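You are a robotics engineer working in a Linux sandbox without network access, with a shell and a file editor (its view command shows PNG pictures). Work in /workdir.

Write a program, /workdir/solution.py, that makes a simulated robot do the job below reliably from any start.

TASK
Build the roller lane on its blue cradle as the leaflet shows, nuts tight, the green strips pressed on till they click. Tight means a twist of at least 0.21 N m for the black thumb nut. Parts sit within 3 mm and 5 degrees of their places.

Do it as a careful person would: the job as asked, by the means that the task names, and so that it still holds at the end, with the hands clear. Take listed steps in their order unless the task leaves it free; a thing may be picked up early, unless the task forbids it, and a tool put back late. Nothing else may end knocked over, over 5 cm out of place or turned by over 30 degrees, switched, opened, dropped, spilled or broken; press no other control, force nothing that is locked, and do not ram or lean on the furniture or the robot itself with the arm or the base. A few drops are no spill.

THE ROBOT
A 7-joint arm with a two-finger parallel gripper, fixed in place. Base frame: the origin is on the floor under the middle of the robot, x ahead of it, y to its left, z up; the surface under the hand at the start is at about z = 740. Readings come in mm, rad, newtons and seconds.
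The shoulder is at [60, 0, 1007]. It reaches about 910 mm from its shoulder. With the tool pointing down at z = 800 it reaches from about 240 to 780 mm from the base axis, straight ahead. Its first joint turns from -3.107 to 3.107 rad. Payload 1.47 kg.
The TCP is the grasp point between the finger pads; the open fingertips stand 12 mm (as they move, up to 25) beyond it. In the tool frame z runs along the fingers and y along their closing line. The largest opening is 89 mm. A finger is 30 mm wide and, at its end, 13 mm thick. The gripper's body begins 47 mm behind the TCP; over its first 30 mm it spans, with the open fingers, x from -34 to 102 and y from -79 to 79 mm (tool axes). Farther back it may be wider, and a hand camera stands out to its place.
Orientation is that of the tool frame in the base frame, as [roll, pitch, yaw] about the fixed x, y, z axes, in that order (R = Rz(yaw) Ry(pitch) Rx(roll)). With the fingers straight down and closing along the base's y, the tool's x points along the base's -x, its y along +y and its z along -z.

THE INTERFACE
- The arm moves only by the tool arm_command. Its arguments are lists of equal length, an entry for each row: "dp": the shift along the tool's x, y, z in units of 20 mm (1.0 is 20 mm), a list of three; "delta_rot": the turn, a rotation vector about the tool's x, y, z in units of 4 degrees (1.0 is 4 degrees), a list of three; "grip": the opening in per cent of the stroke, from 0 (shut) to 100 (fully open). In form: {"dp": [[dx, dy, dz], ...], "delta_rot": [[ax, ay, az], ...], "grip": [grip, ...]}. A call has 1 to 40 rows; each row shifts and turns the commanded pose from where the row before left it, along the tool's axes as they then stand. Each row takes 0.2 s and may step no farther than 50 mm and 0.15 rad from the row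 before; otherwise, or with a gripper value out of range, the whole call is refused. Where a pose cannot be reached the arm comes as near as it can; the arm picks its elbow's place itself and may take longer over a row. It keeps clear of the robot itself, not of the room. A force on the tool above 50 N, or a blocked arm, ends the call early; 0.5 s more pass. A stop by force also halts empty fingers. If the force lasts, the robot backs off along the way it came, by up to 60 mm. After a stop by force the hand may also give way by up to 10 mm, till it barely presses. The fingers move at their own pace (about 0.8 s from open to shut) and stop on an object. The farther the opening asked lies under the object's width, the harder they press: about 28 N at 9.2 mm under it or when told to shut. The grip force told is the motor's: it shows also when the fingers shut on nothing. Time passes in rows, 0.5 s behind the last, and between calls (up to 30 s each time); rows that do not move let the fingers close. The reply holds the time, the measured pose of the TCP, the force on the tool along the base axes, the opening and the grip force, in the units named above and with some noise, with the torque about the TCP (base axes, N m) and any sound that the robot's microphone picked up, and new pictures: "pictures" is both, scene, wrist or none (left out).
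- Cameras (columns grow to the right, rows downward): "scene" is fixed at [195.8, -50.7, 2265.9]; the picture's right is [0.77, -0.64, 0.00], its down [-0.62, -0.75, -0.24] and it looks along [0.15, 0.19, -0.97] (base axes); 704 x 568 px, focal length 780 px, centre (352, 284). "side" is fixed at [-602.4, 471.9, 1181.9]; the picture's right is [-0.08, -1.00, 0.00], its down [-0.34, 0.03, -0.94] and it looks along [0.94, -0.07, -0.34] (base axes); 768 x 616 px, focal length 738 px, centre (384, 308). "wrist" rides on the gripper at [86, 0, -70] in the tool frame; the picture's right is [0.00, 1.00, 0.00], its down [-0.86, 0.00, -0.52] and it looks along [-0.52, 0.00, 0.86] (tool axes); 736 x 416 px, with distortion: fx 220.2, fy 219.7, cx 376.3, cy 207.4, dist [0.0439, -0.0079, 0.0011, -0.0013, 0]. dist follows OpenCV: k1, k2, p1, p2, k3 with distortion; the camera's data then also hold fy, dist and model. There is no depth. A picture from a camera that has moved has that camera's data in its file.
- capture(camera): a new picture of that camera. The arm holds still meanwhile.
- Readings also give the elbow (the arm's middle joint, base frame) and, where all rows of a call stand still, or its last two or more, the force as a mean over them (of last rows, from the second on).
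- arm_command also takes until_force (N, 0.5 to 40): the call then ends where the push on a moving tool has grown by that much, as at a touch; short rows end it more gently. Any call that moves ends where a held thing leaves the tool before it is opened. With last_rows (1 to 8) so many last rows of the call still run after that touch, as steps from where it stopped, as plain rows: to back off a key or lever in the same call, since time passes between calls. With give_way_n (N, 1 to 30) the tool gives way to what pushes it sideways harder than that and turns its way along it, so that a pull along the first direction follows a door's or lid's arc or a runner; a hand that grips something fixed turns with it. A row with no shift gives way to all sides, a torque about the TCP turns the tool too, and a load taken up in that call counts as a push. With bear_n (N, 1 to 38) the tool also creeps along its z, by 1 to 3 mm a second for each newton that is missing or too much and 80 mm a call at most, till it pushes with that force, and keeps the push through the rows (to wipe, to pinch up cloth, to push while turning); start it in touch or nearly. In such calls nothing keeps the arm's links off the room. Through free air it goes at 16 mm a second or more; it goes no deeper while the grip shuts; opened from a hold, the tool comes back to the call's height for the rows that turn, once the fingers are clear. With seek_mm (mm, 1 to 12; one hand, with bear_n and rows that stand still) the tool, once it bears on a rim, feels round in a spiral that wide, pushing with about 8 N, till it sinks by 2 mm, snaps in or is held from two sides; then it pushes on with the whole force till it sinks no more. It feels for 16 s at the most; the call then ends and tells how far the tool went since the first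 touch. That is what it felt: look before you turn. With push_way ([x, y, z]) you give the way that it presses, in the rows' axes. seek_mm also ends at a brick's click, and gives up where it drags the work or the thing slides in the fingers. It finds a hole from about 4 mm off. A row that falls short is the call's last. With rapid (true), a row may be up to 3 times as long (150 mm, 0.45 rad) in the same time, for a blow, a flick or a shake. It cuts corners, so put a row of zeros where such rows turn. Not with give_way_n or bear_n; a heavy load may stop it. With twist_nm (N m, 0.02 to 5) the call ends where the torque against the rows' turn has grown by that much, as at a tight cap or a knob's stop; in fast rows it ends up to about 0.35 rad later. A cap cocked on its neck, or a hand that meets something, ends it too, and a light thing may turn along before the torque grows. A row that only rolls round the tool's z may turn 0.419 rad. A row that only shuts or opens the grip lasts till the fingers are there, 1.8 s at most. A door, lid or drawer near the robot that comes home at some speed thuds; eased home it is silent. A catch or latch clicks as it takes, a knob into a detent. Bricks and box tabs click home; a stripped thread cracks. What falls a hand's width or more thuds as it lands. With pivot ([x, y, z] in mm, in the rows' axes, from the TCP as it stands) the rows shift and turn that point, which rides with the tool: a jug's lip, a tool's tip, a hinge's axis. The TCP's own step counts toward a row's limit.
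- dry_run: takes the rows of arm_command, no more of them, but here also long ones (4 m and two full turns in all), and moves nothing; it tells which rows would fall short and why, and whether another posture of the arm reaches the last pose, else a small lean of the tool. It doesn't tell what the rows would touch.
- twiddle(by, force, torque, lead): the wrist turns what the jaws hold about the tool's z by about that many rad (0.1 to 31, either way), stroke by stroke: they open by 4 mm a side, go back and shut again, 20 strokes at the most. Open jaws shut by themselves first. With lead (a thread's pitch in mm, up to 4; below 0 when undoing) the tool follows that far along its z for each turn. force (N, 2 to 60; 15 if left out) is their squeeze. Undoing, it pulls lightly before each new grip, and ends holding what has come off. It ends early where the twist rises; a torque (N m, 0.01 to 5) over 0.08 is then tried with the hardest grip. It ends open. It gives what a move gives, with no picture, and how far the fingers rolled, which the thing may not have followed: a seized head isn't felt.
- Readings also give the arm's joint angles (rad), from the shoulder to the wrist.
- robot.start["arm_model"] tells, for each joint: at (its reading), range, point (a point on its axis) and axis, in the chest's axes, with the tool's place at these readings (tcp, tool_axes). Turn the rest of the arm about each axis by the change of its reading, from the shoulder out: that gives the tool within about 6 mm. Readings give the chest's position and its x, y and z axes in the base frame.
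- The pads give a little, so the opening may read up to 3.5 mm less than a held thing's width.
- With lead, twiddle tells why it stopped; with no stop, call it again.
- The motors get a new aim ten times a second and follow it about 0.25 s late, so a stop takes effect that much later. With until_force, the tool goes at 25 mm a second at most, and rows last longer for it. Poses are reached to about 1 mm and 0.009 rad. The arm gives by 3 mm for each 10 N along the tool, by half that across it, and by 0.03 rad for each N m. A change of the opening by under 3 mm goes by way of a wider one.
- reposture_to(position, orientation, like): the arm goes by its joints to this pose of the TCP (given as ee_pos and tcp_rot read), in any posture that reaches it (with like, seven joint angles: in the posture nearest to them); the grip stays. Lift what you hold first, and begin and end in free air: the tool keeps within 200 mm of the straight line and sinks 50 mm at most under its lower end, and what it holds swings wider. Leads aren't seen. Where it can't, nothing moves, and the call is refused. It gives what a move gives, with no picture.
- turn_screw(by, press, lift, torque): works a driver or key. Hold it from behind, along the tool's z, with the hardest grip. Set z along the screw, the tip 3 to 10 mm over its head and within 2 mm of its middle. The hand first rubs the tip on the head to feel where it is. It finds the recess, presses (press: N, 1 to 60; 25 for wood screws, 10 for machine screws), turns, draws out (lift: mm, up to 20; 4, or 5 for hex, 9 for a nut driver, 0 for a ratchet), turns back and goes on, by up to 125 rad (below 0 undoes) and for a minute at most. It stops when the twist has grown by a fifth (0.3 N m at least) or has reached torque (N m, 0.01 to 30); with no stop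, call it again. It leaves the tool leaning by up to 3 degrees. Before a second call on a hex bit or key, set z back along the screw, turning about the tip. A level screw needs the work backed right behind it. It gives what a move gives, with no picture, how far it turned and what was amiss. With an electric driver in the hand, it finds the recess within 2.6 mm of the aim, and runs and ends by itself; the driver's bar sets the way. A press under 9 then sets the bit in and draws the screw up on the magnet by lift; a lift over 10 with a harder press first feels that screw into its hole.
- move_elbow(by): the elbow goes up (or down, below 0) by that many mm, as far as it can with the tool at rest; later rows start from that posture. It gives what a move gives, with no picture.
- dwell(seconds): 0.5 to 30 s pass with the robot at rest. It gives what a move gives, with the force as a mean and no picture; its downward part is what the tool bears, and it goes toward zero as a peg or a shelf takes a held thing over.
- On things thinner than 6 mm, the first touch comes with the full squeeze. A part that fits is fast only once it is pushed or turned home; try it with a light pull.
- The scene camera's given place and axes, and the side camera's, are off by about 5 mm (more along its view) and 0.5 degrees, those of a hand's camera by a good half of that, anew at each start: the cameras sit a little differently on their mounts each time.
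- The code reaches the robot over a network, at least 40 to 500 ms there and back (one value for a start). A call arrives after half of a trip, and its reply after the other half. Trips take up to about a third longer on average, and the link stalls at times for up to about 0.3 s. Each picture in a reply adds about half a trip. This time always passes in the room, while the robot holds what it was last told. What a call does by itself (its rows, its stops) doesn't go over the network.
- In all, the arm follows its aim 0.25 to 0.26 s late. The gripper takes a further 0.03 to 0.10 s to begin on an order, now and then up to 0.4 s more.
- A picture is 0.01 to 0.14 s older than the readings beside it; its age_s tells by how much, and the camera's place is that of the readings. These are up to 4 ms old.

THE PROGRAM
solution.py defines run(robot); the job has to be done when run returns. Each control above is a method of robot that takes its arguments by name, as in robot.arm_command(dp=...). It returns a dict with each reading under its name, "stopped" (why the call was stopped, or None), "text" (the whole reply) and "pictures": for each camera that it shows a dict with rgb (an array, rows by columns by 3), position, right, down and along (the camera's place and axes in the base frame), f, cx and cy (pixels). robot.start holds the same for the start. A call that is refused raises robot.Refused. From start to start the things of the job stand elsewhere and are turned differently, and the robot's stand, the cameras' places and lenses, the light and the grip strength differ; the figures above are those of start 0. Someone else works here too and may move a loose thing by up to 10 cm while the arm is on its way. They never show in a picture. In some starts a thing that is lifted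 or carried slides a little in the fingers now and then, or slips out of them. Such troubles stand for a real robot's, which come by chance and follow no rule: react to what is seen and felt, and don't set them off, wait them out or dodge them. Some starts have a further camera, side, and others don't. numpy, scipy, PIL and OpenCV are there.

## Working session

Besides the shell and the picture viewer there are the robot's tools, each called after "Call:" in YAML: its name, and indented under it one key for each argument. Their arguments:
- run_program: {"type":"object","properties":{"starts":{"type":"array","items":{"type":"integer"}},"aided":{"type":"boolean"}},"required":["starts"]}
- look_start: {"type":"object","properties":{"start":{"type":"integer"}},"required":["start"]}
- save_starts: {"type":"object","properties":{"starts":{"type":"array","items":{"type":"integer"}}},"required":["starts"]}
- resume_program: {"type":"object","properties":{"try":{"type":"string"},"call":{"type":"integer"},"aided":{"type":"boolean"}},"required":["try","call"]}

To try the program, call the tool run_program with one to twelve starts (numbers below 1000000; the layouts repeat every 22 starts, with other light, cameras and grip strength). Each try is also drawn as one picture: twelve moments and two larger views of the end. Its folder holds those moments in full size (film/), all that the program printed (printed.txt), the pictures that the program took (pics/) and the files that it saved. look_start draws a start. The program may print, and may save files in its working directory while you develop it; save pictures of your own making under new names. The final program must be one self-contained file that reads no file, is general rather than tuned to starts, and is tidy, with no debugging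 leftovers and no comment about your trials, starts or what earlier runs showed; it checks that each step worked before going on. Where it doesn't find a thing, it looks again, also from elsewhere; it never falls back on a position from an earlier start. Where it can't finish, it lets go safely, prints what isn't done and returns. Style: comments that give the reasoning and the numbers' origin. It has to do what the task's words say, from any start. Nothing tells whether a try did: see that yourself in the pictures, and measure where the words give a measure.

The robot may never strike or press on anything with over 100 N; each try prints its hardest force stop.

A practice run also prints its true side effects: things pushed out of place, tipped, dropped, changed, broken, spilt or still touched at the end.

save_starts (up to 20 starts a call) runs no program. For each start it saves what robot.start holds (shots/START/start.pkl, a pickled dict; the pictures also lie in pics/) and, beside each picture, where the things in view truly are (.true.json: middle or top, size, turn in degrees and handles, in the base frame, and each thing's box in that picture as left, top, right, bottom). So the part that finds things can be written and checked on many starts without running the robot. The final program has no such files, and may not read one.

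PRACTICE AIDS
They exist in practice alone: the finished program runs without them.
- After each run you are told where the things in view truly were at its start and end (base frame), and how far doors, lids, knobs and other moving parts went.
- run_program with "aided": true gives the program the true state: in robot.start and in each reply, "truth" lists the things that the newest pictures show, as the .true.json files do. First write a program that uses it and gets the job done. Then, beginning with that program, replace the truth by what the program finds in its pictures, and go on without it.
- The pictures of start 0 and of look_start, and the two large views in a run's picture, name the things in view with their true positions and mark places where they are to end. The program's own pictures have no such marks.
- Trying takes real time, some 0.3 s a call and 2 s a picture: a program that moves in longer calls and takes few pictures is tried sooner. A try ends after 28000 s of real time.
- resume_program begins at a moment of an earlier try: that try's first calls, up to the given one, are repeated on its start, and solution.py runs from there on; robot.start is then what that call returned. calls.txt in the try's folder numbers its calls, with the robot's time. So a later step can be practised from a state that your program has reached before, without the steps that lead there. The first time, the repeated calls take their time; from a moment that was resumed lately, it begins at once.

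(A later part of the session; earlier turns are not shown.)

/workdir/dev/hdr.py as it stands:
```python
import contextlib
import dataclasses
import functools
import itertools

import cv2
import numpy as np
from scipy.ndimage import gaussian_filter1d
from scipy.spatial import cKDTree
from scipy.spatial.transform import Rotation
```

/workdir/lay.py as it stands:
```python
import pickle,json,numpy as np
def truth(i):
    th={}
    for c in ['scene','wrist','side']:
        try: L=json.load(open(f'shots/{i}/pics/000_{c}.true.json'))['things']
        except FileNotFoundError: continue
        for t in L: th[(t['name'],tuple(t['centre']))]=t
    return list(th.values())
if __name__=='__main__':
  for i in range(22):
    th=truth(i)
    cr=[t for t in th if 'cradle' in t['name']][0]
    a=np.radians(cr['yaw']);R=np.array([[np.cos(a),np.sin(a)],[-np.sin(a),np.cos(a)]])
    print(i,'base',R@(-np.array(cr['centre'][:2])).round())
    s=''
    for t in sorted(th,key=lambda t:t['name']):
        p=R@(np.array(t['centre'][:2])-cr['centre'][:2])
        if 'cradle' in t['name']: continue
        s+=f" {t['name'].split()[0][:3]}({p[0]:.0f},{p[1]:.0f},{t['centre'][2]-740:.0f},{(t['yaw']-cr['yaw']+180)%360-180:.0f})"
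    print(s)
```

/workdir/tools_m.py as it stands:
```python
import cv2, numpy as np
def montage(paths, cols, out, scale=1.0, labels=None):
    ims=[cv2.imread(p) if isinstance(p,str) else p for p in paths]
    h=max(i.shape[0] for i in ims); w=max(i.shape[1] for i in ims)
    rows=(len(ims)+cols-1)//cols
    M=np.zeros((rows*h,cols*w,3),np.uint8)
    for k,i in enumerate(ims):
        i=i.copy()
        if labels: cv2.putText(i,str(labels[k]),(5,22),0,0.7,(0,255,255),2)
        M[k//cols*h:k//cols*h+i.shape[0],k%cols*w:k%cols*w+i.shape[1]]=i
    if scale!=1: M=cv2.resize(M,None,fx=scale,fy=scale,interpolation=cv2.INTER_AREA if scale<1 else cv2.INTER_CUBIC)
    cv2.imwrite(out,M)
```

View /workdir/runs/016_start4/film.png

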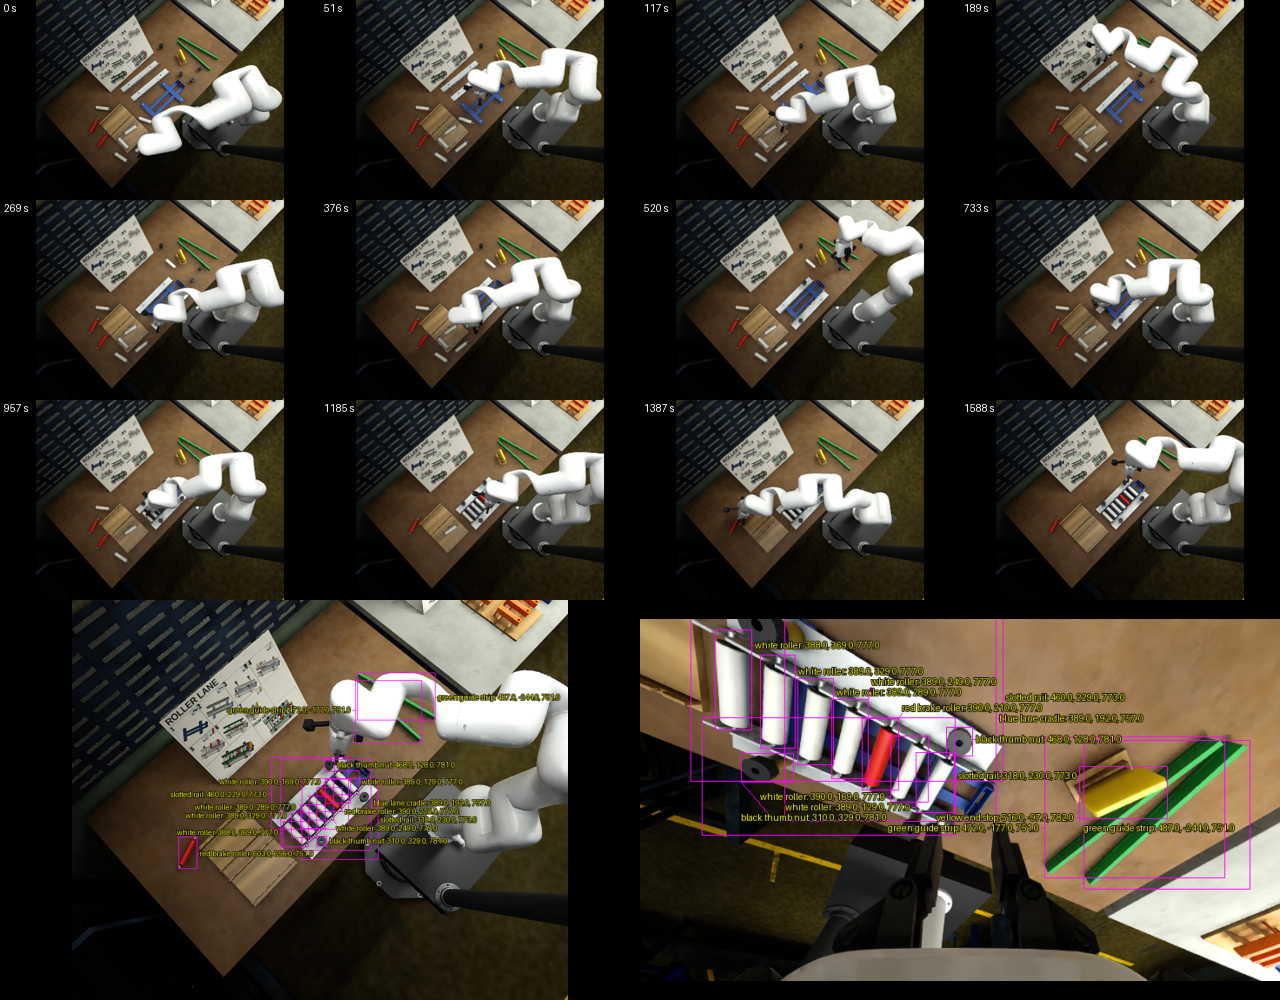

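```bash
cd /workdir && cut -c1-230 runs/016_start5/printed.txt | sed -n '22,75p'; grep -n -B6 -A3 "left the tool" runs/016_start5/moves.txt | cut -c1-220
```

```text
       tray [-295.1   64.7    0.3] y-0.0 p-0.2 r0.0
62 #27 p12 mount [-0.3 -1.  -0.5] [-0.16, 0.05, 0.03] [0.27, -0.41]
62 #27 p12 ==== STEP 1 rail
62 #27 p12   plan red roller None 4.5s
62 #27 p12 PICK red roller [-240.8  -94.1   11.2] y-3.9 p-0.0 r-0.0
104 #35 p15   measure 3 red roller [-241.8  -93.9   11.1] y-4.0 p-0.0 r-0.0 m0.87 moved 1.1  err[-0.9  1.2 -0.1] yaw -0.0 tilt 8 
104 #35 p15   plan red roller [-14.   -4.8  22.7] dir [0.0, 0.21, -0.98] 29 cost 7.5 roll -41 2.0s
109 #38 p16   follow 1 red roller [-242.   -93.8   11.1] y-5.0 p-0.0 r-0.0 m0.71 moved 0.2  err[-1.1  1.3 -0.1] yaw -1.0 tilt 8 
109 #38 p16   measure 4 red roller [-241.9  -93.9   11.1] y-4.1 p-0.0 r-0.0 m0.83 moved 0.0  err[-0.9  1.2 -0.1] yaw -0.0 tilt 8 
119 #45 p16   feel False [-240.8  -94.    31. ] y-4.1 p-0.1 r12.0 F [0.7, 0.4, -0.9] M [-0.02, -0.01, -0.02]
119 #45 p16 PUT DOWN [225. 110.  11.] y-90.0 p0.0 r-0.0
      123.8 #47 arm_ n=22  p=[373.3, -94.8, 840.7] F=[-0.5, -0.6, 0.7] M=[0.07, -0.03, 0.01] w=0.0 q3=-0.31 q7=-0.71 ['stopped in row 15: the held thing left the tool; the commanded pose is now the measured one']
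Part 1 (rail): a move ended early (stopped in row 15: the held thing left the tool; the commanded pose is now the measured one).
126 #49 p16 SEARCH [ 363.  -104.6  817.1]
135 #56 p19 discover 3 False 2s missing {'red roller': 1}
135 #56 p19 discover 3 True 6s missing {}
       red roller [-27.2  21.3  25.6] y139.1 p0.9 r0.0
149 #62 p22   follow 3 cradle [-0.1 -0.2 -0.3] y-0.0 p0.1 r0.0 m0.70 moved 0.2  err[-0.1  1.   0.3] yaw -0.0 tilt 0 
149 #62 p22 ==== STEP 1 rail
149 #62 p22   plan red roller None 3.7s
149 #62 p22 PICK red roller [-188.5  118.1   11.2] y90.5 p-0.0 r0.0
163 #70 p25   measure 3 red roller [-188.5  119.1   10.9] y90.5 p0.0 r0.0 m0.87 moved 1.0  err[ 1.3 -0.5 -0.2] yaw -0.5 tilt 5 
163 #70 p25   plan red roller [ 0.  -4.8 22.7] dir [-0.0, 0.21, -0.98] 26 cost 12.6 roll 15 5.6s
173 #74 p26   follow 1 red roller [-188.6  119.4   10.9] y90.8 p0.0 r0.0 m0.90 moved 0.3  err[ 1.6 -0.4 -0.2] yaw -0.2 tilt 5 
173 #74 p26   measure 4 red roller [-188.5  119.6   11. ] y90.5 p-0.0 r0.0 m0.86 moved 0.6  err[ 1.8 -0.5 -0.1] yaw -0.5 tilt 5 
182 #80 p26   feel False [-189.3  119.9   31.5] y90.7 p0.1 r12.0 F [-0.3, -0.1, -1.3] M [-0.01, 0.01, 0.0]
182 #80 p26 PUT DOWN [225. 110.  11.] y90.0 p-0.0 r0.0
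188 #84 p27   slide [-1.  0.  0.] 0 deg planned  err[1.3 0.2 0.2] yaw -0.1 tilt 17 
195 #89 p27   feel True [224.5 110.6  11.2] y90.0 p-0.1 r-0.1 F [-0.3, 0.7, -0.2] M [-0.01, 0.04, 0.01]
198 #91 p27 PICK red roller [-27.2  21.3  25.6] y139.1 p0.9 r0.0
207 #99 p30   measure 3 red roller [-25.8  19.6  25.4] y139.3 p0.8 r0.0 m0.91 moved 2.2  err[ 1.1 -0.1  0.3] yaw -0.7 tilt 90 
211 #102 p31   follow 1 red roller [-26.   19.9  25.4] y139.8 p0.8 r0.0 m0.98 moved 0.4  err[ 1.5 -0.2  0.3] yaw -0.2 tilt 90 
211 #102 p31   measure 4 red roller [-25.7  19.4  25.1] y139.5 p0.8 r0.0 m0.94 moved 0.4  err[ 0.9 -0.   0. ] yaw -0.5 tilt 90 
221 #109 p31   feel False [-25.3  19.8  45.1] y139.6 p0.7 r0.1 F [-0.5, 0.0, -0.7] M [0.02, -0.02, 0.01]
221 #109 p31 PUT DOWN [-510.  -40.   11.] y120.0 p-0.0 r0.0
227 #113 p32   slide [-0.5  0.   1. ] 0 deg planned  err[ 0.9  0.2 -0.1] yaw 0.1 tilt 88 
233 #117 p32   feel True [-510.3  -39.9   11.9] y120.1 p-0.0 r0.2 F [-0.4, 1.1, 0.9] M [0.0, -0.03, 0.02]
236 #119 p32 PICK rail [  5.7 166.3   0.1] y2.0 p-0.1 r0.4
248 #127 p35   measure 3 rail [  5.9 166.1   0. ] y2.0 p-0.0 r0.0 m0.97 moved 0.3  err[0.3 1.3 0. ] yaw 0.1 tilt 0 
253 #130 p36   follow 1 rail [  5.8 165.9   0.2] y2.0 p-0.1 r0.1 m0.95 moved 0.3  err[0.1 1.1 0.2] yaw 0.0 tilt 0 
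253 #130 p36   measure 4 rail [  6.  166.   -0.1] y2.0 p-0.1 r0.2 m0.97 moved 0.2  err[ 0.3  1.2 -0.2] yaw 0.0 tilt 0 
263 #136 p36   feel False [  7.  165.4  19.3] y2.1 p-0.0 r-0.1 F [0.1, -1.0, -0.6] M [-0.03, 0.01, 0.01]
267 #140 p37   slide [ 0.   0.  -0.5] 0 deg planned  err[ 0.6  0.1 -0.3] yaw -0.2 tilt 0 
267 #140 p37   cradle match 0.69 share 0.49
275 #143 p37   feel True [-0.3 78.5 15.6] y-0.1 p-0.0 r0.2 F [-0.7, 0.4, -2.3] M [0.0, 0.03, 0.03]
286 #151 p40   follow 3 cradle [-0.  -0.2 -0.2] y-0.1 p0.0 r0.0 m0.64 moved 0.1  err[0.  1.  0.2] yaw -0.1 tilt 0 
286 #151 p40   measure 3 rail [-0.4 78.9 16.2] y-0.2 p-0.0 r-0.3 m0.97 moved 0.6  err[-0.4  1.2  0.3] yaw -0.2 tilt 0 
286 #151 p40 ==== STEP 2 rail
286 #151 p40 PICK rail [ 22.6 268.9  -0.2] y2.5 p-0.1 r0.3
298 #159 p43   measure 3 rail [ 22.8 268.5   0.1] y2.4 p-0.0 r0.3 m0.98 moved 0.6  err[0.1 0.7 0.1] yaw 0.5 tilt 0 
303 #162 p44   follow 1 rail [ 22.8 268.3   0.2] y2.4 p-0.1 r0.2 m0.97 moved 0.2  err[0.2 0.5 0.2] yaw 0.4 tilt 0 
303 #162 p44   measure 4 rail [ 22.8 268.4   0.1] y2.4 p-0.1 r0.2 m0.97 moved 0.1  err[0.2 0.6 0.1] yaw 0.4 tilt 0 
312 #166 p44   feel False [ 22.2 268.1  19.7] y2.5 p-0.0 r0.3 F [0.0, -0.4, -1.2] M [-0.02, 0.01, -0.03]
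320 #170 p45   slide [0.  0.  6.5] 0 deg planned  err[ 0.4 -0.4  4.5] yaw 0.0 tilt 0 
41-113.0 #41 arm_ n=1  p=[243.2, 187.0, 796.2] F=[0.3, 0.5, 0.0] M=[0.0, -0.02, 0.0] w=28.7 q3=0.27 q7=-0.45 
42-113.9 #42 arm_ n=1  p=[243.5, 185.4, 796.3] F=[-0.3, -0.4, -0.1] M=[0.0, 0.01, 0.01] w=28.7 q3=0.27 q7=-0.46 
43-116.3 #43 arm_ n=9 {'until_force': 6} p=[244.6, 186.3, 774.2] F=[0.0, -0.7, -0.2] M=[-0.01, -0.01, -0.01] w=28.7 q3=0.36 q7=-0.38 
44-117.4 #44 arm_ n=1  p=[244.7, 186.3, 774.2] F=[1.9, 0.8, 0.0] M=[0.0, -0.03, -0.04] w=22.1 q3=0.36 q7=-0.38 
45-119.0 #45 arm_ n=5 {'until_force': 9} p=[243.3, 185.3, 793.9] F=[0.7, 0.4, -0.9] M=[-0.02, -0.01, -0.02] w=22.1 q3=0.27 q7=-0.45 
46-120.3 #46 arm_ n=2  p=[244.0, 184.3, 838.7] F=[0.3, -0.2, -0.4] M=[-0.02, 0.03, -0.02] w=22.1 q3=0.19 q7=-0.53 
47:123.8 #47 arm_ n=22  p=[373.3, -94.8, 840.7] F=[-0.5, -0.6, 0.7] M=[0.07, -0.03, 0.01] w=0.0 q3=-0.31 q7=-0.71 ['stopped in row 15: the held thing left the tool; the commanded pose is now the measured one']
48-125.1 #48 arm_ n=1  p=[372.6, -93.5, 839.8] F=[-0.1, 0.3, -0.3] M=[-0.01, -0.01, 0.02] w=28.1 q3=-0.31 q7=-0.71 
49-126.5 #49 arm_ n=4  p=[372.2, -92.5, 869.8] F=[-0.6, 0.6, 0.5] M=[-0.01, 0.01, 0.04] w=28.1 q3=-0.29 q7=-0.71 
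50-127.8 #50 arm_ n=1  p=[372.3, -92.5, 869.7] F=[-0.5, 0.5, -0.7] M=[-0.01, -0.02, 0.0] w=0.1 q3=-0.29 q7=-0.71 
```

```bash
cd /workdir && grep -h "follow 3 cradle\|STEP\|seek" runs/016_start0/printed.txt | cut -c1-170; echo; sed -n '/STEP 15/,$p' runs/016_start0/printed.txt | cut -c1-200
```

```text
58 #27 p12 ==== STEP 1 rail
175 #85 p25   follow 3 cradle [ 0.9  2.4 -0.4] y0.1 p0.1 r0.0 m0.72 moved 0.3  err[-0.9  0.3  0.3] yaw -0.0 tilt 0 
175 #85 p25 ==== STEP 2 rail
226 #116 p33   follow 3 cradle [ 0.6  2.4 -0.3] y0.1 p0.1 r0.0 m0.81 moved 0.3  err[-1.2  0.3  0.4] yaw 0.0 tilt 0 
226 #116 p33 ==== STEP 3 thumb nut
355 #190 p41   follow 3 cradle [ 0.4  2.1 -0.2] y0.2 p0.1 r-0.1 m0.76 moved 0.3  err[-1.4  0.1  0.5] yaw 0.1 tilt 0 
355 #190 p41 ==== STEP 4 thumb nut
399 #211 p45   seek [100.9  81.9  25.7] y-0.4 p0.2 r0.9 None
498 #260 p48   follow 3 cradle [ 0.2  2.1 -0. ] y0.1 p0.0 r-0.0 m0.69 moved 0.3  err[-0.9  0.7  0.6] yaw -0.0 tilt 0 
498 #260 p48 ==== STEP 5 thumb nut
550 #286 p52   seek [ 97.2 -80.   24.9] y-3.3 p0.2 r0.3 None
654 #336 p55   follow 3 cradle [-1.8  0.8 -0.5] y-0.8 p-0.1 r-0.1 m0.77 moved 2.4  err[-0.7 -0.5  0.1] yaw 0.0 tilt 0 
654 #336 p55 ==== STEP 6 thumb nut
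680 #357 p64   follow 3 cradle [-1.7  1.   0. ] y-0.9 p0.0 r-0.0 m0.62 moved 0.5  err[-0.7 -0.3  0.6] yaw -0.0 tilt 0 
680 #357 p64 ==== STEP 6 thumb nut
812 #428 p72   follow 3 cradle [-2.1  0.9 -0. ] y-0.7 p0.0 r-0.1 m0.64 moved 0.4  err[-0.3  0.4  0.6] yaw 0.2 tilt 0 
812 #428 p72 ==== STEP 7 white roller
856 #457 p79 ==== STEP 8 white roller
898 #490 p87 ==== STEP 9 white roller
943 #522 p95 ==== STEP 10 white roller
990 #553 p103 ==== STEP 11 red roller
1038 #586 p111 ==== STEP 12 white roller
1087 #620 p119 ==== STEP 13 white roller
1145 #661 p130   follow 3 cradle [-2.3  0.8 -0.1] y-0.7 p0.0 r-0.0 m0.68 moved 0.2  err[-0.5  0.3  0.5] yaw 0.2 tilt 0 
1145 #661 p130 ==== STEP 13 white roller
1191 #693 p138 ==== STEP 14 red roller
1240 #726 p146 ==== STEP 15 guide strip
1288 #759 p154 ==== STEP 16 guide strip
1339 #794 p162 ==== STEP 17 end stop

1240 #726 p146 ==== STEP 15 guide strip
1240 #726 p146 PICK guide strip [416.9 157.1  -0.3] y94.2 p0.1 r-4.3
1252 #734 p149   measure 3 guide strip [415.  156.9  -0.5] y94.2 p0.0 r0.1 m0.94 moved 2.0  err[0.5 0.3 0.1] yaw 0.1 tilt 0 
1255 #737 p150   follow 1 guide strip [414.9 157.   -0.4] y94.1 p0.0 r0.1 m0.99 moved 0.1  err[0.7 0.4 0.2] yaw 0.0 tilt 0 
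1255 #737 p150   measure 4 guide strip [414.9 157.   -0.5] y94.2 p0.0 r0.1 m0.96 moved 0.1  err[0.6 0.3 0.1] yaw 0.0 tilt 0 
1263 #742 p150   feel False [414.4 157.8  18.9] y94.1 p0.0 r0.3 F [-0.2, -0.2, -1.3] M [-0.01, 0.03, -0.01]
1271 #746 p151   slide [ 0.   0.  -2.5] 1 deg planned  err[ 0.2 -0.4  0.3] yaw 0.4 tilt 0 
1271 #746 p151   cradle match 0.68 share 0.18
      1278.4 #751 arm_ n=19 {'until_force': 10} p=[394.2, 296.8, 817.5] F=[2.2, -1.7, 1.0] M=[-0.22, -0.21, -0.02] w=10.2 q3=0.12 q7=1.54 ['heard: snap', 'stopped in row 16: the force on the tool chan
1278 #751 p151   feel True [ 0.2 50.9 46.7] y-0.6 p0.7 r0.1 F [2.2, -1.7, 1.0] M [-0.22, -0.21, -0.02]
1288 #759 p154   measure 3 guide strip [-1.  50.5 44.2] y-0.6 p-0.1 r-1.4 m0.91 moved 0.8  err[-0.8 -0.1  0.2] yaw 0.2 tilt 0 
1288 #759 p154 ==== STEP 16 guide strip
1288 #759 p154 PICK guide strip [512.9  50.6  -0.3] y100.2 p0.1 r0.0
1300 #767 p157   measure 3 guide strip [512.3  49.8  -0.7] y100.2 p-0.1 r0.1 m0.99 moved 1.0  err[0.9 0.6 0.1] yaw 0.1 tilt 0 
1304 #770 p158   follow 1 guide strip [512.5  47.9  -0.7] y100.2 p-0.0 r0.1 m0.98 moved 1.9  err[-1.   0.9  0.1] yaw 0.0 tilt 0 
1304 #770 p158   measure 4 guide strip [512.2  49.9  -0.8] y100.2 p-0.0 r0.1 m0.98 moved 0.1  err[ 0.9  0.8 -0. ] yaw 0.1 tilt 0 
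1314 #777 p158   feel False [511.5  51.1  20.3] y100.1 p-0.1 r0.3 F [0.7, 0.8, -1.1] M [0.0, 0.0, 0.01]
1321 #781 p159   slide [0. 0. 6.] 0 deg planned  err[-0.   0.2  5.4] yaw 0.1 tilt 0 
1321 #781 p159   cradle match 0.49 share 0.18
      1328.6 #786 arm_ n=19 {'until_force': 10} p=[322.2, 228.4, 823.3] F=[3.5, -0.7, -2.2] M=[0.18, 0.02, 0.01] w=10.2 q3=0.48 q7=1.42 ['heard: snap', 'stopped in row 16: the force on the tool change
1329 #786 p159   feel True [ -1.9 -48.5  43.8] y-0.9 p-0.2 r-0.1 F [3.5, -0.7, -2.2] M [0.18, 0.02, 0.01]
1339 #794 p162   measure 3 guide strip [ -2.9 -48.8  44.5] y-0.9 p-0.1 r-2.7 m0.90 moved 0.6  err[-0.8  0.5  0.6] yaw 0.0 tilt 0 
1339 #794 p162 ==== STEP 17 end stop
1339 #794 p162 PICK end stop [248.3  69.8   8.4] y88.4 p0.0 r0.1
1349 #802 p165   measure 3 end stop [249.4  69.6   5.5] y88.9 p-0.1 r-0.5 m0.77 moved 3.2  err[ 0.3  0.8 -3.1] yaw -0.3 tilt 0 
1352 #805 p166   follow 1 end stop [249.2  67.2   5.5] y88.7 p-0.1 r-0.5 m0.53 moved 2.4  err[ 0.4  3.2 -3.1] yaw -0.4 tilt 0 
1352 #805 p166   measure 4 end stop [249.4  69.6   5.4] y88.9 p-0.1 r-0.5 m0.67 moved 0.1  err[ 0.3  0.8 -3.2] yaw -0.3 tilt 0 
1360 #809 p166   feel False [249.3  68.8  50.5] y88.7 p-0.1 r-0.4 F [0.9, -0.5, -0.8] M [0.0, 0.01, 0.02]
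1363 #813 p167   slide [ 0.  0. -2.] 0 deg planned  err[-0.1  0.7 -3.6] yaw 0.1 tilt 0 
1363 #813 p167   cradle match 0.52 share 0.15
1372 #815 p167   feel True [176.1  -1.5   6.5] y89.2 p-0.1 r-0.0 F [-0.7, -0.2, 0.4] M [0.01, 0.04, -0.02]
1379 #823 p170   measure 3 end stop [175.4  -1.5   5.5] y89.2 p-0.2 r-0.3 m0.73 moved 2.1  err[ 1.4  0.3 -2.1] yaw 0.1 tilt 0 
The lane is built.
1381 #824 p170 END cpu 159 real 1632
```

```bash
cd /workdir && grep "follow 3 cradle\|follow 2 cradle" runs/016_start4/printed.txt | cut -c1-170; cat dev/lib.py dev/p1.py; cat dev/x3.py
```

```text
179 #83 p25   follow 3 cradle [-3.1  1.3 -0.3] y0.3 p0.1 r-0.0 m0.65 moved 0.2  err[ 1.1 -0.3  0.2] yaw 0.0 tilt 0 
241 #116 p33   follow 3 cradle [-3.2  1.3 -0.1] y0.3 p0.2 r-0.0 m0.74 moved 0.2  err[ 1.  -0.3  0.4] yaw 0.1 tilt 0 
379 #186 p41   follow 3 cradle [-2.9  1.   0. ] y0.5 p0.1 r-0.0 m0.82 moved 0.4  err[ 1.3 -0.4  0.5] yaw 0.3 tilt 0 
515 #260 p49   follow 3 cradle [-2.5  0.9 -0.2] y0.3 p0.1 r-0.2 m0.44 moved 0.5  err[ 0.7 -0.6  0.3] yaw 0.1 tilt 0 
664 #339 p57   follow 3 cradle [-2.1  0.2 -0.4] y0.2 p0.1 r-0.2 m0.82 moved 0.9  err[ 1.1 -0.4  0.1] yaw 0.0 tilt 0 
804 #408 p64   follow 3 cradle [-1.9  0.4 -0.1] y0.2 p0.1 r-0.3 m0.44 moved 0.4  err[ 1.3 -0.2  0.4] yaw -0.1 tilt 0 
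1058 #569 p106   follow 3 cradle [-2.2  0.5 -0.1] y0.2 p0.1 r-0.3 m0.70 moved 0.3  err[ 1.  -0.1  0.4] yaw -0.1 tilt 0 
1248 #683 p132   follow 3 cradle [-2.2  0.5 -0. ] y0.2 p0.1 r-0.3 m0.78 moved 0.1  err[ 1.  -0.1  0.5] yaw -0.1 tilt 0 
1330 #737 p149   follow 3 cradle [-2.4  0.7 -0. ] y0.1 p0.2 r-0.2 m0.73 moved 0.2  err[0.8 0.1 0.5] yaw -0.1 tilt 0 
1375 #759 p158   follow 3 cradle [-2.   0.4 -0.1] y0.2 p0.2 r-0.2 m0.75 moved 0.5  err[ 1.1 -0.2  0.4] yaw -0.1 tilt 0 
1414 #781 p167   follow 3 cradle [-2.   0.5 -0.2] y0.1 p0.2 r-0.1 m0.76 moved 0.1  err[ 1.1 -0.2  0.4] yaw -0.1 tilt 0 
1454 #803 p176   follow 3 cradle [-0.8  0.4 -0.1] y0.2 p0.2 r-0.1 m0.70 moved 1.3  err[ 2.  -0.3  0.3] yaw -0.1 tilt 0 
1494 #825 p185   follow 3 cradle [ 5.8  0.2 -0. ] y0.3 p0.2 r-0.1 m0.50 moved 6.6  err[ 3.4 -0.4 -1. ] yaw 0.0 tilt 0 
1555 #847 p194   follow 3 cradle [ 6.6 -0.5 -0. ] y-6.6 p0.1 r-0.1 m0.02 moved 1.0  err[-3.2 -1.8 -3.5] yaw -6.8 tilt 0 
1562 #853 p197   follow 3 cradle [ 6.7  6.7 -0. ] y5.4 p0.1 r-0.1 m0.00 moved 6.5  err[-1.8  7.2 -2.5] yaw 5.2 tilt 0 
1574 #859 p200   follow 3 cradle [ 6.  2. -0.] y-8.2 p0.1 r-0.1 m0.00 moved 1.8  err[-3.4  0.5 -3.5] yaw -8.5 tilt 0 
1581 #865 p203   follow 3 cradle [ 6.6  4.4 -0. ] y-5.9 p0.1 r-0.1 m0.00 moved 4.3  err[-1.9  4.3 -2.5] yaw -6.2 tilt 0 
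import pickle,glob,sys,time
sys.path.insert(0,'/workdir')
for f in ['dev/hdr.py']+sorted(glob.glob('src/*.py')): exec(compile(open(f).read(),f,'exec'))
from tools_m import montage
cv2.setNumThreads(1)
np.set_printoptions(suppress=True,precision=2,linewidth=200)
def mkviews(V,cam):
    return [View(v['pic'],cam,(hand(round(v['w'])),frame(v['p'],v['R']))) for v in V]
COL=dict(wood=(30,60,110),tan=(90,170,220),pale=(255,255,255),dark=(200,0,200),blue=(255,80,0),green=(0,255,0),red=(0,0,255),yellow=(0,255,255))
def classes(m):
    im=np.zeros(m['wood'].shape+(3,))
    for k,c in COL.items():
        a=(m[k]/(255 if m[k].dtype==np.uint8 else 1))[...,None]*(0.5 if k=='dark' else 1); im=im*(1-a)+a*np.array(c)
    return im.astype(np.uint8)
def draw(v,things,s=1,im=None):
    if im is None: im=cv2.resize((255*(v.rgb[...,::-1]/255)**0.75).astype(np.uint8),None,fx=s,fy=s,interpolation=cv2.INTER_CUBIC)
    for sh,T in things:
        o=Outline(v,sh,T)
        for (x,y),r in zip((o.uv+0.5)*s-0.5,o.rim): cv2.circle(im,(int(x*16),int(y*16)),12,(0,255,255) if r else (255,0,255),-1,cv2.LINE_AA,4)
    return im
import sys
exec(open('dev/lib.py').read())
from lay import truth
OFF={'rail':(RAILS,shift(y=-8,z=17)),'strip':(STRIPS,shift(z=11)),'stop':(STOPS,spin(2,90)@shift(z=33)),'nut':(NUTS,shift(z=22)),'white':(WHITES,shift()),'red':(REDS,shift())}
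class R: pass
for i in map(int,sys.argv[1:]):
    r=R(); r.start=pickle.load(open(f'shots/{i}/start.pkl','rb')); w=Builder(r); th=truth(i); b=w.bench
    cr=[t for t in th if 'cradle' in t['name']][0]; C=frame(cr['centre'])@spin(2,cr['yaw'])@shift(x=-37,z=-17); b.site=C
    w.cradle=Thing(CRADLES,C,True); b.things.append(w.cradle)
    for t in th:
        for k,(kind,off) in OFF.items():
            if k in t['name']: b.things.append(Thing(kind,frame(t['centre'])@spin(2,t['yaw'])@inv(off)))
    if i not in (6,7,14,15,16,19): b.things.append(Thing(TRAYS,C@shift(-295,65)))
    out=''; t0=time.time()
    def put_by(t):
        global out
        g=w.plan(t,[C@shift(260,-60,11)@spin(2,90+s) for s in (0,180)]+[C@shift(200,170,11)@spin(2,90+s) for s in (0,180)]+[C@shift(20,-120,11)@spin(2,s) for s in (0,180)])
        out+=f' clear {t.kind.name}{apply(inv(C),t.middle).round()}:{g and round(g.cost,1)};'; b.things.remove(t)
    w.put_by=put_by; w.clear_lane()
    for kind,place in STEPS:
        seat=C@place; parts=sorted(b.loose(kind),key=lambda t:np.linalg.norm(t.middle-seat[:3,3]))
        if not parts: b.things.append(Thing(kind,seat,True)); continue
        G=[w.plan(t,[seat@spin(2,a) for a in kind.turns],AWKWARD) for t in parts]; k=np.argmin([max(g.cost,2) if g else np.inf for g in G]); t,g=parts[k],G[k]
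        if g is None:
            g=w.plan(t,[C@shift(0,200)@spin(2,s)@kind.rests[0][0] for s in (0,90,180,270)]); out+=f' STAGE {kind.name}{apply(inv(C),t.middle).round()}'
        if g is None: out+=' NONE'
        else:
            D=inv(t.pose)@g.tool
            if g.cost>3: out+=f' {kind.name[:3]}{apply(inv(C),t.middle).round()} x{apply(D,[0,0,25])[0]:.0f} z{apply(D,[0,0,25.2])[2]:.0f} p{np.degrees(np.arcsin(D[0,2])):.0f} r{np.degrees(np.arcsin(D[1,2])):.0f} o{g.opening} c{g.cost:.1f};'
        t.pose=seat; t.fitted=True
    print(i,f'{time.time()-t0:.0f}s',out,flush=True)

def run(robot):
    global SPY,B
    SPY=Spy(robot)
    b=B=Builder(SPY); arm=b.arm; C=np.array(CR); b.bench.site=C; arm.opening=0
    arm.feel(-20,3); arm.jaws(30); T0=arm.pose.copy(); T0[2,3]=751
    T0=hand_down(T0[:3,3],heading(T0[:3,1])-90)
    for d,x,roll in [(4,0,0),(3,0,0),(2,0,0),(1,0,0),(0,0,0),(3,0,12),(2,0,12),(7,40,0),(7,47,0),(7,52,0),(3,47,0)]:
        T=T0@spin(0,roll)@shift(x,0,d-25.2)
        arm.settle(lifted(T,3),6); arm.move(T); arm.jaws(0); w=arm.width; dd=(inv(T0@spin(0,roll))@arm.pose)[2,3]+25.2
        arm.move(lifted(T,8),4); w2=arm.width; r=SPY.capture(camera='wrist'); t=[t for t in r['truth'] if 'roller' in t['name']]; t=min(t,key=lambda t:np.linalg.norm(t['centre']-T0[:3,3]))
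        print(d,x,roll,'real d',round(dd,1),'w',w,w2,t['centre'],t['foot_top_z'],arm.reply['gripper_force'])
        arm.move(T,4); arm.jaws(30)
    arm.move(lifted(arm.aim,40))
```

```bash
cd /workdir && python3 -c "
import pickle,numpy as np
for n in (27,408,715,759,781,803,825):
    d=pickle.load(open(f'runs/016_start4/state_{n}.pkl','rb')); R=d['things'][0][1][:3,:3]; print(n,np.abs(R.T@R-np.eye(3)).max())
"; sed -n '/STEP 17/,$p' runs/016_start{5,6,12}/printed.txt | grep "stop\|slide" | cut -c1-200; ls runs/016_start0/pics | tail -12
```

```text
27 1.1102230246251565e-15
408 5.508745903881618e-09
715 9.309757819098152e-07
759 0.00015732153820613437
781 0.002043246625384354
803 0.02623895115809116
825 0.29224785610471626
1504 #887 p170 ==== STEP 17 end stop
1504 #887 p170 PICK end stop [270.9 233.2   8.6] y80.3 p-0.0 r0.0
1515 #895 p173   measure 3 end stop [271.7 232.5   6.1] y79.6 p-0.2 r-0.7 m0.73 moved 2.7  err[-0.2 -0.  -2.8] yaw -0.4 tilt 0 
1518 #898 p174   follow 1 end stop [271.2 231.3   6.1] y79.6 p-0.2 r-0.7 m0.41 moved 1.3  err[ 0.   1.3 -2.8] yaw -0.4 tilt 0 
1518 #898 p174   measure 4 end stop [271.8 232.5   6.1] y79.5 p-0.2 r-0.8 m0.60 moved 0.1  err[-0.2  0.  -2.8] yaw -0.4 tilt 0 
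1531 #906 p175   slide [ 0.  0. -2.] 0 deg planned  err[-0.1 -0.1 -2.6] yaw 0.5 tilt 1 
1549 #917 p178   measure 3 end stop [176.4  -2.3   6.4] y89.4 p0.0 r0.5 m0.81 moved 1.7  err[ 0.3 -0.9 -1.6] yaw -0.6 tilt 0 
       end stop [252.5  51.3   9.3] y83.8 p-0.0 r-0.1
136 #47 p17   slide [0.  0.  1.5] 0 deg planned  err[ 0.4  0.1 -0.2] yaw 0.2 tilt 1 
207 #83 p25   slide [ 0.  0. -4.] 0 deg planned  err[ 0.3 -0.6 -2.2] yaw 0.1 tilt 0 
270 #116 p33   slide [0. 0. 0.] 0 deg planned  no truth
366 #159 p33   roll stopped [-97.  -77.3  74.9] y107.7 p-0.3 r0.1 [-0.01, 0.03, -0.02]
      381.4 #162 twid n=0 {'by': 20, 'force': 15, 'torque': 0.3, 'lead': 1.25} p=[233.7, 346.9, 814.7] F=[0.3, 0.1, -0.3] M=[0.0, 0.01, 0.0] w=44.8 q3=0.55 q7=-0.62 ['fingers rolled: 0.192', 'strokes:
422 #188 p40   slide [0. 0. 0.] 0 deg planned  err[-0.2 -0.2 -0.1] yaw 64.5 tilt 0 
520 #233 p40   roll stopped [103.   80.8  74.7] y45.5 p-0.1 r-0.0 [-0.02, -0.01, -0.03]
      535.9 #236 twid n=0 {'by': 20, 'force': 15, 'torque': 0.3, 'lead': 1.25} p=[487.2, 317.8, 815.4] F=[0.6, -0.3, 0.2] M=[0.0, 0.02, -0.04] w=44.7 q3=0.30 q7=-0.72 ['fingers rolled: 0.017', 'stroke
590 #267 p48   slide [ 0.   0.  -1.5] 0 deg planned  no truth
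684 #308 p48   roll stopped [102.5 -77.   76.8] y102.2 p0.1 r-0.1 [0.05, 0.0, -0.06]
      703.0 #311 twid n=0 {'by': 20, 'force': 15, 'torque': 0.3, 'lead': 1.25} p=[374.6, 205.8, 816.2] F=[-0.4, -0.4, 0.0] M=[0.05, 0.0, 0.0] w=45.6 q3=0.26 q7=-0.99 ['fingers rolled: 0.96', 'strokes:
752 #339 p56   slide [0. 0. 0.] 0 deg planned  err[-1.  -0.9  0. ] yaw 11.1 tilt 0 
848 #381 p56   roll stopped [-97.2  79.3  75.3] y72.6 p0.1 r-0.2 [-0.03, -0.02, -0.09]
      864.5 #384 twid n=0 {'by': 20, 'force': 15, 'torque': 0.3, 'lead': 1.25} p=[344.8, 458.2, 815.3] F=[-0.4, -0.5, 0.6] M=[0.02, 0.04, 0.02] w=44.6 q3=0.51 q7=-0.57 ['fingers rolled: 0.297', 'strok
942 #425 p70   slide [ 0.  0. -1.] 0 deg planned  err[-0.5  0.5 -0. ] yaw -0.2 tilt 1 
1003 #460 p78   slide [ 0.   0.  -3.5] 0 deg planned  err[ 0.3 -0.3 -2.4] yaw 0.2 tilt 2 
1068 #491 p86   slide [ 0.   0.  -0.5] 0 deg planned  err[-0.2 -0.1  0.4] yaw -0.0 tilt 1 
1135 #523 p94   slide [ 0.   0.  -1.5] 0 deg planned  err[ 0.7 -0.   0.2] yaw -0.2 tilt 7 
1194 #558 p102   slide [ 0.   0.  -0.5] -1 deg planned  err[ 0.6 -0.2  0.6] yaw -0.3 tilt 1 
1262 #591 p110   slide [ 0.  0. -1.] 0 deg planned  err[ 0.9 -0.4 -0.6] yaw -0.1 tilt 51 
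1350 #634 p121   slide [0. 0. 1.] 0 deg planned  err[-1.   0.8  0.4] yaw 1.8 tilt 13 
1408 #669 p129   slide [ 0.   0.  -0.5] 0 deg planned  err[ 0.2 -0.2  0.3] yaw -0.0 tilt 7 
1469 #704 p137   slide [ 0.   0.  -0.5] 0 deg planned  err[-0.   0.1 -0.6] yaw 0.3 tilt 1 
1505 #723 p143   measure 3 end stop [254.8  49.2   9.5] y84.1 p-0.0 r-0.1 m0.72 moved 3.2  err[-1.3  1.5  0.1] yaw 0.2 tilt 0 
1528 #737 p145   slide [0.  0.  4.5] 0 deg planned  err[0.1 0.1 0.8] yaw -0.0 tilt 0 
1589 #769 p153   slide [0.  0.  4.5] 0 deg planned  err[-0.  -0.4  0.2] yaw -0.2 tilt 0 
1612 #782 p156 ==== STEP 17 end stop
1612 #782 p156 PICK end stop [254.8  49.2   9.5] y84.1 p-0.0 r-0.1
1627 #790 p159   measure 3 end stop [253.3  50.    9.4] y83.7 p-0.0 r-0.1 m0.63 moved 1.8  err[ 0.4  0.8 -0. ] yaw -0.2 tilt 0 
1630 #793 p160   follow 1 end stop [253.6  52.2   9.4] y83.9 p-0.0 r-0.1 m0.47 moved 2.1  err[ 0.3 -1.3 -0. ] yaw -0.1 tilt 0 
1630 #793 p160   measure 4 end stop [253.3  50.    9.3] y83.8 p-0.0 r-0.1 m0.58 moved 0.1  err[ 0.3  0.8 -0.1] yaw -0.2 tilt 0 
1648 #804 p161   slide [0. 0. 1.] 0 deg planned  err[0.5 0.8 0.4] yaw 0.1 tilt 1 
1666 #814 p164   measure 3 end stop [180.   -0.1   6.2] y89.9 p-0.0 r0.6 m0.67 moved 1.7  err[ 0.5  0.8 -2.2] yaw -0.0 tilt 0 
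       end stop [278.4 199.    9.1] y110.0 p0.0 r0.0
121 #46 p17   slide [ 0.  0. -1.] 0 deg planned  err[ 0.8 -0.2  0.8] yaw 0.2 tilt 0 
176 #81 p25   slide [0. 0. 1.] 0 deg planned  err[-0.3  0.3  0.6] yaw -0.1 tilt 0 
224 #112 p33   slide [0. 0. 0.] 0 deg planned  no truth
310 #157 p33   roll stopped [-100.1  -77.7   76.1] y85.7 p0.1 r-0.3 [0.01, 0.02, -0.04]
      387.1 #161 twid n=0 {'by': 20, 'force': 15, 'torque': 0.3, 'lead': 1.25} p=[268.5, 311.1, 816.1] F=[-0.7, 0.3, 0.5] M=[-0.01, -0.01, -0.01] w=45.4 q3=0.53 q7=0.97 ['fingers rolled: 0.192', 'stro
419 #185 p40   slide [0.  0.  0.5] 0 deg planned  err[-0.4 -0.4  0.1] yaw 85.0 tilt 0 
504 #230 p40   roll stopped [100.5  79.   75.4] y50.9 p0.3 r0.1 [-0.07, -0.01, 0.01]
      522.1 #233 twid n=0 {'by': 20, 'force': 15, 'torque': 0.3, 'lead': 1.25} p=[521.2, 282.2, 815.0] F=[-0.1, -0.2, 0.1] M=[0.0, 0.01, -0.01] w=44.8 q3=0.37 q7=-1.17 ['fingers rolled: 0.733', 'strok
564 #262 p48   slide [0. 0. 0.] -1 deg planned  err[ 0.5  0.2 -0.1] yaw 54.9 tilt 0 
648 #305 p48   roll stopped [ 99.4 -79.4  76.7] y58.6 p-0.1 r0.1 [-0.08, 0.03, -0.03]
      664.0 #308 twid n=0 {'by': 20, 'force': 15, 'torque': 0.3, 'lead': 1.25} p=[410.7, 170.8, 817.6] F=[0.7, -0.7, -0.2] M=[0.02, -0.02, 0.02] w=45.6 q3=0.23 q7=-0.42 ['fingers rolled: 0.367', 'stro
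730 #356 p64   slide [ 0.   0.  -0.5] 0 deg planned  no truth
817 #400 p64   roll stopped [-100.2   80.1   74.8] y82.7 p0.2 r-0.1 [0.03, -0.04, -0.07]
      831.9 #403 twid n=0 {'by': 20, 'force': 15, 'torque': 0.3, 'lead': 1.25} p=[380.2, 423.0, 814.7] F=[-0.5, 0.3, -0.6] M=[-0.01, 0.0, 0.03] w=45.3 q3=0.49 q7=-0.59 ['fingers rolled: 0.192', 'strok
870 #428 p71   slide [0.  0.  0.5] 0 deg planned  err[ 0.3 -0.3  0.2] yaw -0.1 tilt 9 
917 #459 p79   slide [-0.5  0.   0. ] 0 deg planned  err[ 2.2 -0.2  1. ] yaw -0.0 tilt 1 
972 #494 p87   slide [0.  0.  0.5] -1 deg planned  err[ 0.4 -0.2  0.8] yaw 0.0 tilt 15 
1033 #535 p95   slide [ 0.  0. -1.] 0 deg planned  err[ 0.7 -0.3  0.2] yaw -0.2 tilt 7 
1095 #578 p103   slide [ 0.   0.  -0.5] 0 deg planned  err[1.2 0.6 0.9] yaw -0.0 tilt 1 
1156 #613 p111   slide [ 0.  0. -1.] 0 deg planned  err[ 1.1 -0.6  0.4] yaw -0.1 tilt 20 
1224 #655 p122   slide [-0.5  0.   0.5] 0 deg planned  err[ 0.5 -0.6  0.1] yaw -0.0 tilt 14 
1266 #688 p130   slide [ 0.   0.  -0.5] 0 deg planned  err[ 1.1 -0.1  0.9] yaw -0.1 tilt 7 
1332 #732 p138   slide [0. 0. 1.] -2 deg planned  err[0.8 0.4 0.1] yaw -0.0 tilt 8 
1399 #777 p146   slide [0. 0. 0.] 0 deg planned  err[1.3 0.3 0.4] yaw 0.3 tilt 0 
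      1417.2 #788 arm_ n=19 {'until_force': 10} p=[429.8, 331.6, 818.9] F=[-0.4, 0.2, 0.4] M=[0.02, -0.05, 0.04] w=9.8 q3=0.13 q7=1.55 ['heard: snap', 'stopped in row 19: the force on the tool changed
1462 #818 p154   slide [0. 0. 1.] 0 deg planned  err[ 0.4  0.4 -0.5] yaw 0.3 tilt 0 
      1477.9 #828 arm_ n=19 {'until_force': 10} p=[356.1, 264.2, 820.4] F=[-2.1, 1.4, -2.0] M=[0.04, -0.02, -0.05] w=10.3 q3=0.30 q7=1.82 ['heard: snap', 'stopped in row 16: the force on the tool chan
1490 #836 p157 ==== STEP 17 end stop
1490 #836 p157 PICK end stop [278.4 199.    9.1] y110.0 p0.0 r0.0
1501 #844 p160   measure 3 end stop [278.8 198.8   9. ] y109.6 p0.0 r-0.0 m0.81 moved 0.5  err[-0.8  0.3 -0. ] yaw -0.3 tilt 0 
1504 #847 p161   follow 1 end stop [279.5 198.8   9. ] y110.6 p0.0 r-0.0 m0.59 moved 0.6  err[-1.4  0.5 -0. ] yaw 0.7 tilt 0 
1504 #847 p161   measure 4 end stop [278.8 198.8   9. ] y109.6 p0.0 r-0.0 m0.74 moved 0.0  err[-0.7  0.3 -0. ] yaw -0.3 tilt 0 
1518 #857 p162   slide [0. 0. 0.] 0 deg planned  err[-0.3 -0.4 -0. ] yaw 0.1 tilt 1 
1526 #860 p162   seek [177.7  -0.9   8.6] y90.5 p0.8 r0.4 stopped in row 3: it sank and bears again, or is h
1536 #869 p165   measure 3 end stop [177.9  -1.    8.8] y90.4 p0.0 r-0.0 m0.43 moved 1.2  err[-0.8 -0.8  0.9] yaw 0.5 tilt 0 
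858_wrist.json
858_wrist.png
862_wrist.json
862_wrist.png
871_wrist.json
871_wrist.png
877_wrist.json
877_wrist.png
879_wrist.json
879_wrist.png
881_wrist.json
881_wrist.png
```

```bash
cd /workdir && tail -3 runs/016_start0/calls.txt; ls runs/016_start0/pics/*.png | wc -l; ls runs/016_start0/pics/*.png | head -20 | xargs -n1 basename | tr '\n' ' '; cat runs/016_start0/pics/881_wrist.json | head -c 600; cat dev/v4.py dev/v3.py; cat tools_m.py | head -30
```

```text
822 1379.4 s arm_command
823 1379.5 s capture
824 1381.1 s arm_command
173
000_scene.png 000_side.png 000_wrist.png 005_wrist.png 009_wrist.png 012_wrist.png 014_wrist.png 017_wrist.png 019_wrist.png 022_wrist.png 025_wrist.png 027_wrist.png 030_wrist.png 032_wrist.png 035_wrist.png 039_wrist.png 042_wrist.png 044_wrist.png 049_wrist.png 059_wrist.png {"position": [559.9, 91.5, 955.0], "right": [0.3037, -0.9528, -0.0044], "down": [-0.8138, -0.2619, 0.5188], "along": [-0.4955, -0.1539, -0.8549], "f": 220.2, "cx": 376.3, "cy": 207.4, "fy": 219.7, "dist": [0.0439, -0.0079, 0.0011, -0.0013, 0], "model": "radial", "age_s": 0.037}exec(open('dev/lib.py').read())
cam=Camera(); mkviews(pickle.load(open('runs/006_start0/views.pkl','rb'))[:6],cam); cam.mount=np.r_[1.22,-1.75,-0.82,np.radians([0.081,-0.039,-0.179])]
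print(cam.tint)
R=pickle.load(open('runs/008_start0/views.pkl','rb')); R7=pickle.load(open('runs/007_start0/views.pkl','rb'))
print([(i,v['tag'],v['w']) for i,v in enumerate(R7)])
ims=[]
for i,v in enumerate(R+R7[:10]+R7[15:]):
    tag=v['tag']
    if not any(k in tag for k in('held','over')): continue
    sh,G={'rai':(RAIL,hand_down((0,-29.5,33),0 if i<51 else 180)),'nut':(NUT,hand_down((0,0,58.5),0)),'rol':(WHITE_ROLLER,hand_down((0,0,17.5),0)),'str':(STRIP,hand_down((0,0,34),0)),'sto':(STOP,hand_down((0,0,76),0))}[tag[:3]]
    V=mkviews([v],cam); tool=frame(v['p'],v['R']); T0=tool@inv(G)
    t0=time.time(); pads=tool@shift(z=17); S=slide_in_fingers(sh,T0,pads,V[0]); T=pads@S@inv(pads)@T0; T2=fit(sh,T,V,(1,0.3,1,0.3,1,0.3),G@shift(z=17),reach=0); D2=inv(T0)@T2; D=inv(T0)@T
    print(i,tag,D[:3,3],np.degrees(Rotation.from_matrix(D[:3,:3]).as_rotvec()),'|',D2[:3,3],np.degrees(Rotation.from_matrix(D2[:3,:3]).as_rotvec()),round(time.time()-t0,1),'z',round(T[2,3],1))
    ims.append(draw(V[0],[(sh,T)],2)[:,500:1000])
montage(ims,7,'tmp/a.png',0.55)
exec(open('dev/lib.py').read())
FLAT=(20,20,0.3,0.2,0.2,10)
for n in map(int,sys.argv[1:]):
    D=pickle.load(open(f'runs/011_start{n}/views.pkl','rb')); cam=Camera(); V=mkviews(D['views'],cam); th=D['start']['truth']
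    Ct=frame(th[0]['centre'])@spin(2,th[0]['yaw'])@shift(x=-37,z=-17)
    print(n,th[0]['centre'],th[0]['yaw'])
    for name,vs,dz in (('all',V,0.3),('all z fixed',V,0.01),('close',V[10:],0.3),('close z fixed',V[10:],0.01),('far',V[:10],0.01)):
        cam.mount=np.zeros(6)
        C=fit(CRADLE,Ct,vs,(20,20,dz,0.01,0.01,10),calibrate=True,reach=6)
        res=[]
        for v in vs:
            o=Outline(v,CRADLE,C)
            if o.rim.sum()>30: s,w=o.sharp_edge(2); res.append((np.median(s[w>0.3]),np.median(abs(s[w>0.3]))))
        print('  ',name,(inv(Ct)@C)[:3,3],round(angle_between(Ct,C),2),cam.mount[:3],np.degrees(cam.mount[3:]),np.median(res,0))
    cam.mount=np.zeros(6); C=fit(CRADLE,Ct,V,(20,20,.01,0.01,0.01,10),calibrate=True,reach=6)
    print(np.array([(inv(Ct)@fit(CRADLE,C,[v],(20,20,20,0.01,0.01,10),reach=0))[:3,3] for v in V]).T)
import cv2, numpy as np
def montage(paths, cols, out, scale=1.0, labels=None):
    ims=[cv2.imread(p) if isinstance(p,str) else p for p in paths]
    h=max(i.shape[0] for i in ims); w=max(i.shape[1] for i in ims)
    rows=(len(ims)+cols-1)//cols
    M=np.zeros((rows*h,cols*w,3),np.uint8)
    for k,i in enumerate(ims):
        i=i.copy()
        if labels: cv2.putText(i,str(labels[k]),(5,22),0,0.7,(0,255,255),2)
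        M[k//cols*h:k//cols*h+i.shape[0],k%cols*w:k%cols*w+i.shape[1]]=i
    if scale!=1: M=cv2.resize(M,None,fx=scale,fy=scale,interpolation=cv2.INTER_AREA if scale<1 else cv2.INTER_CUBIC)
    cv2.imwrite(out,M)
```

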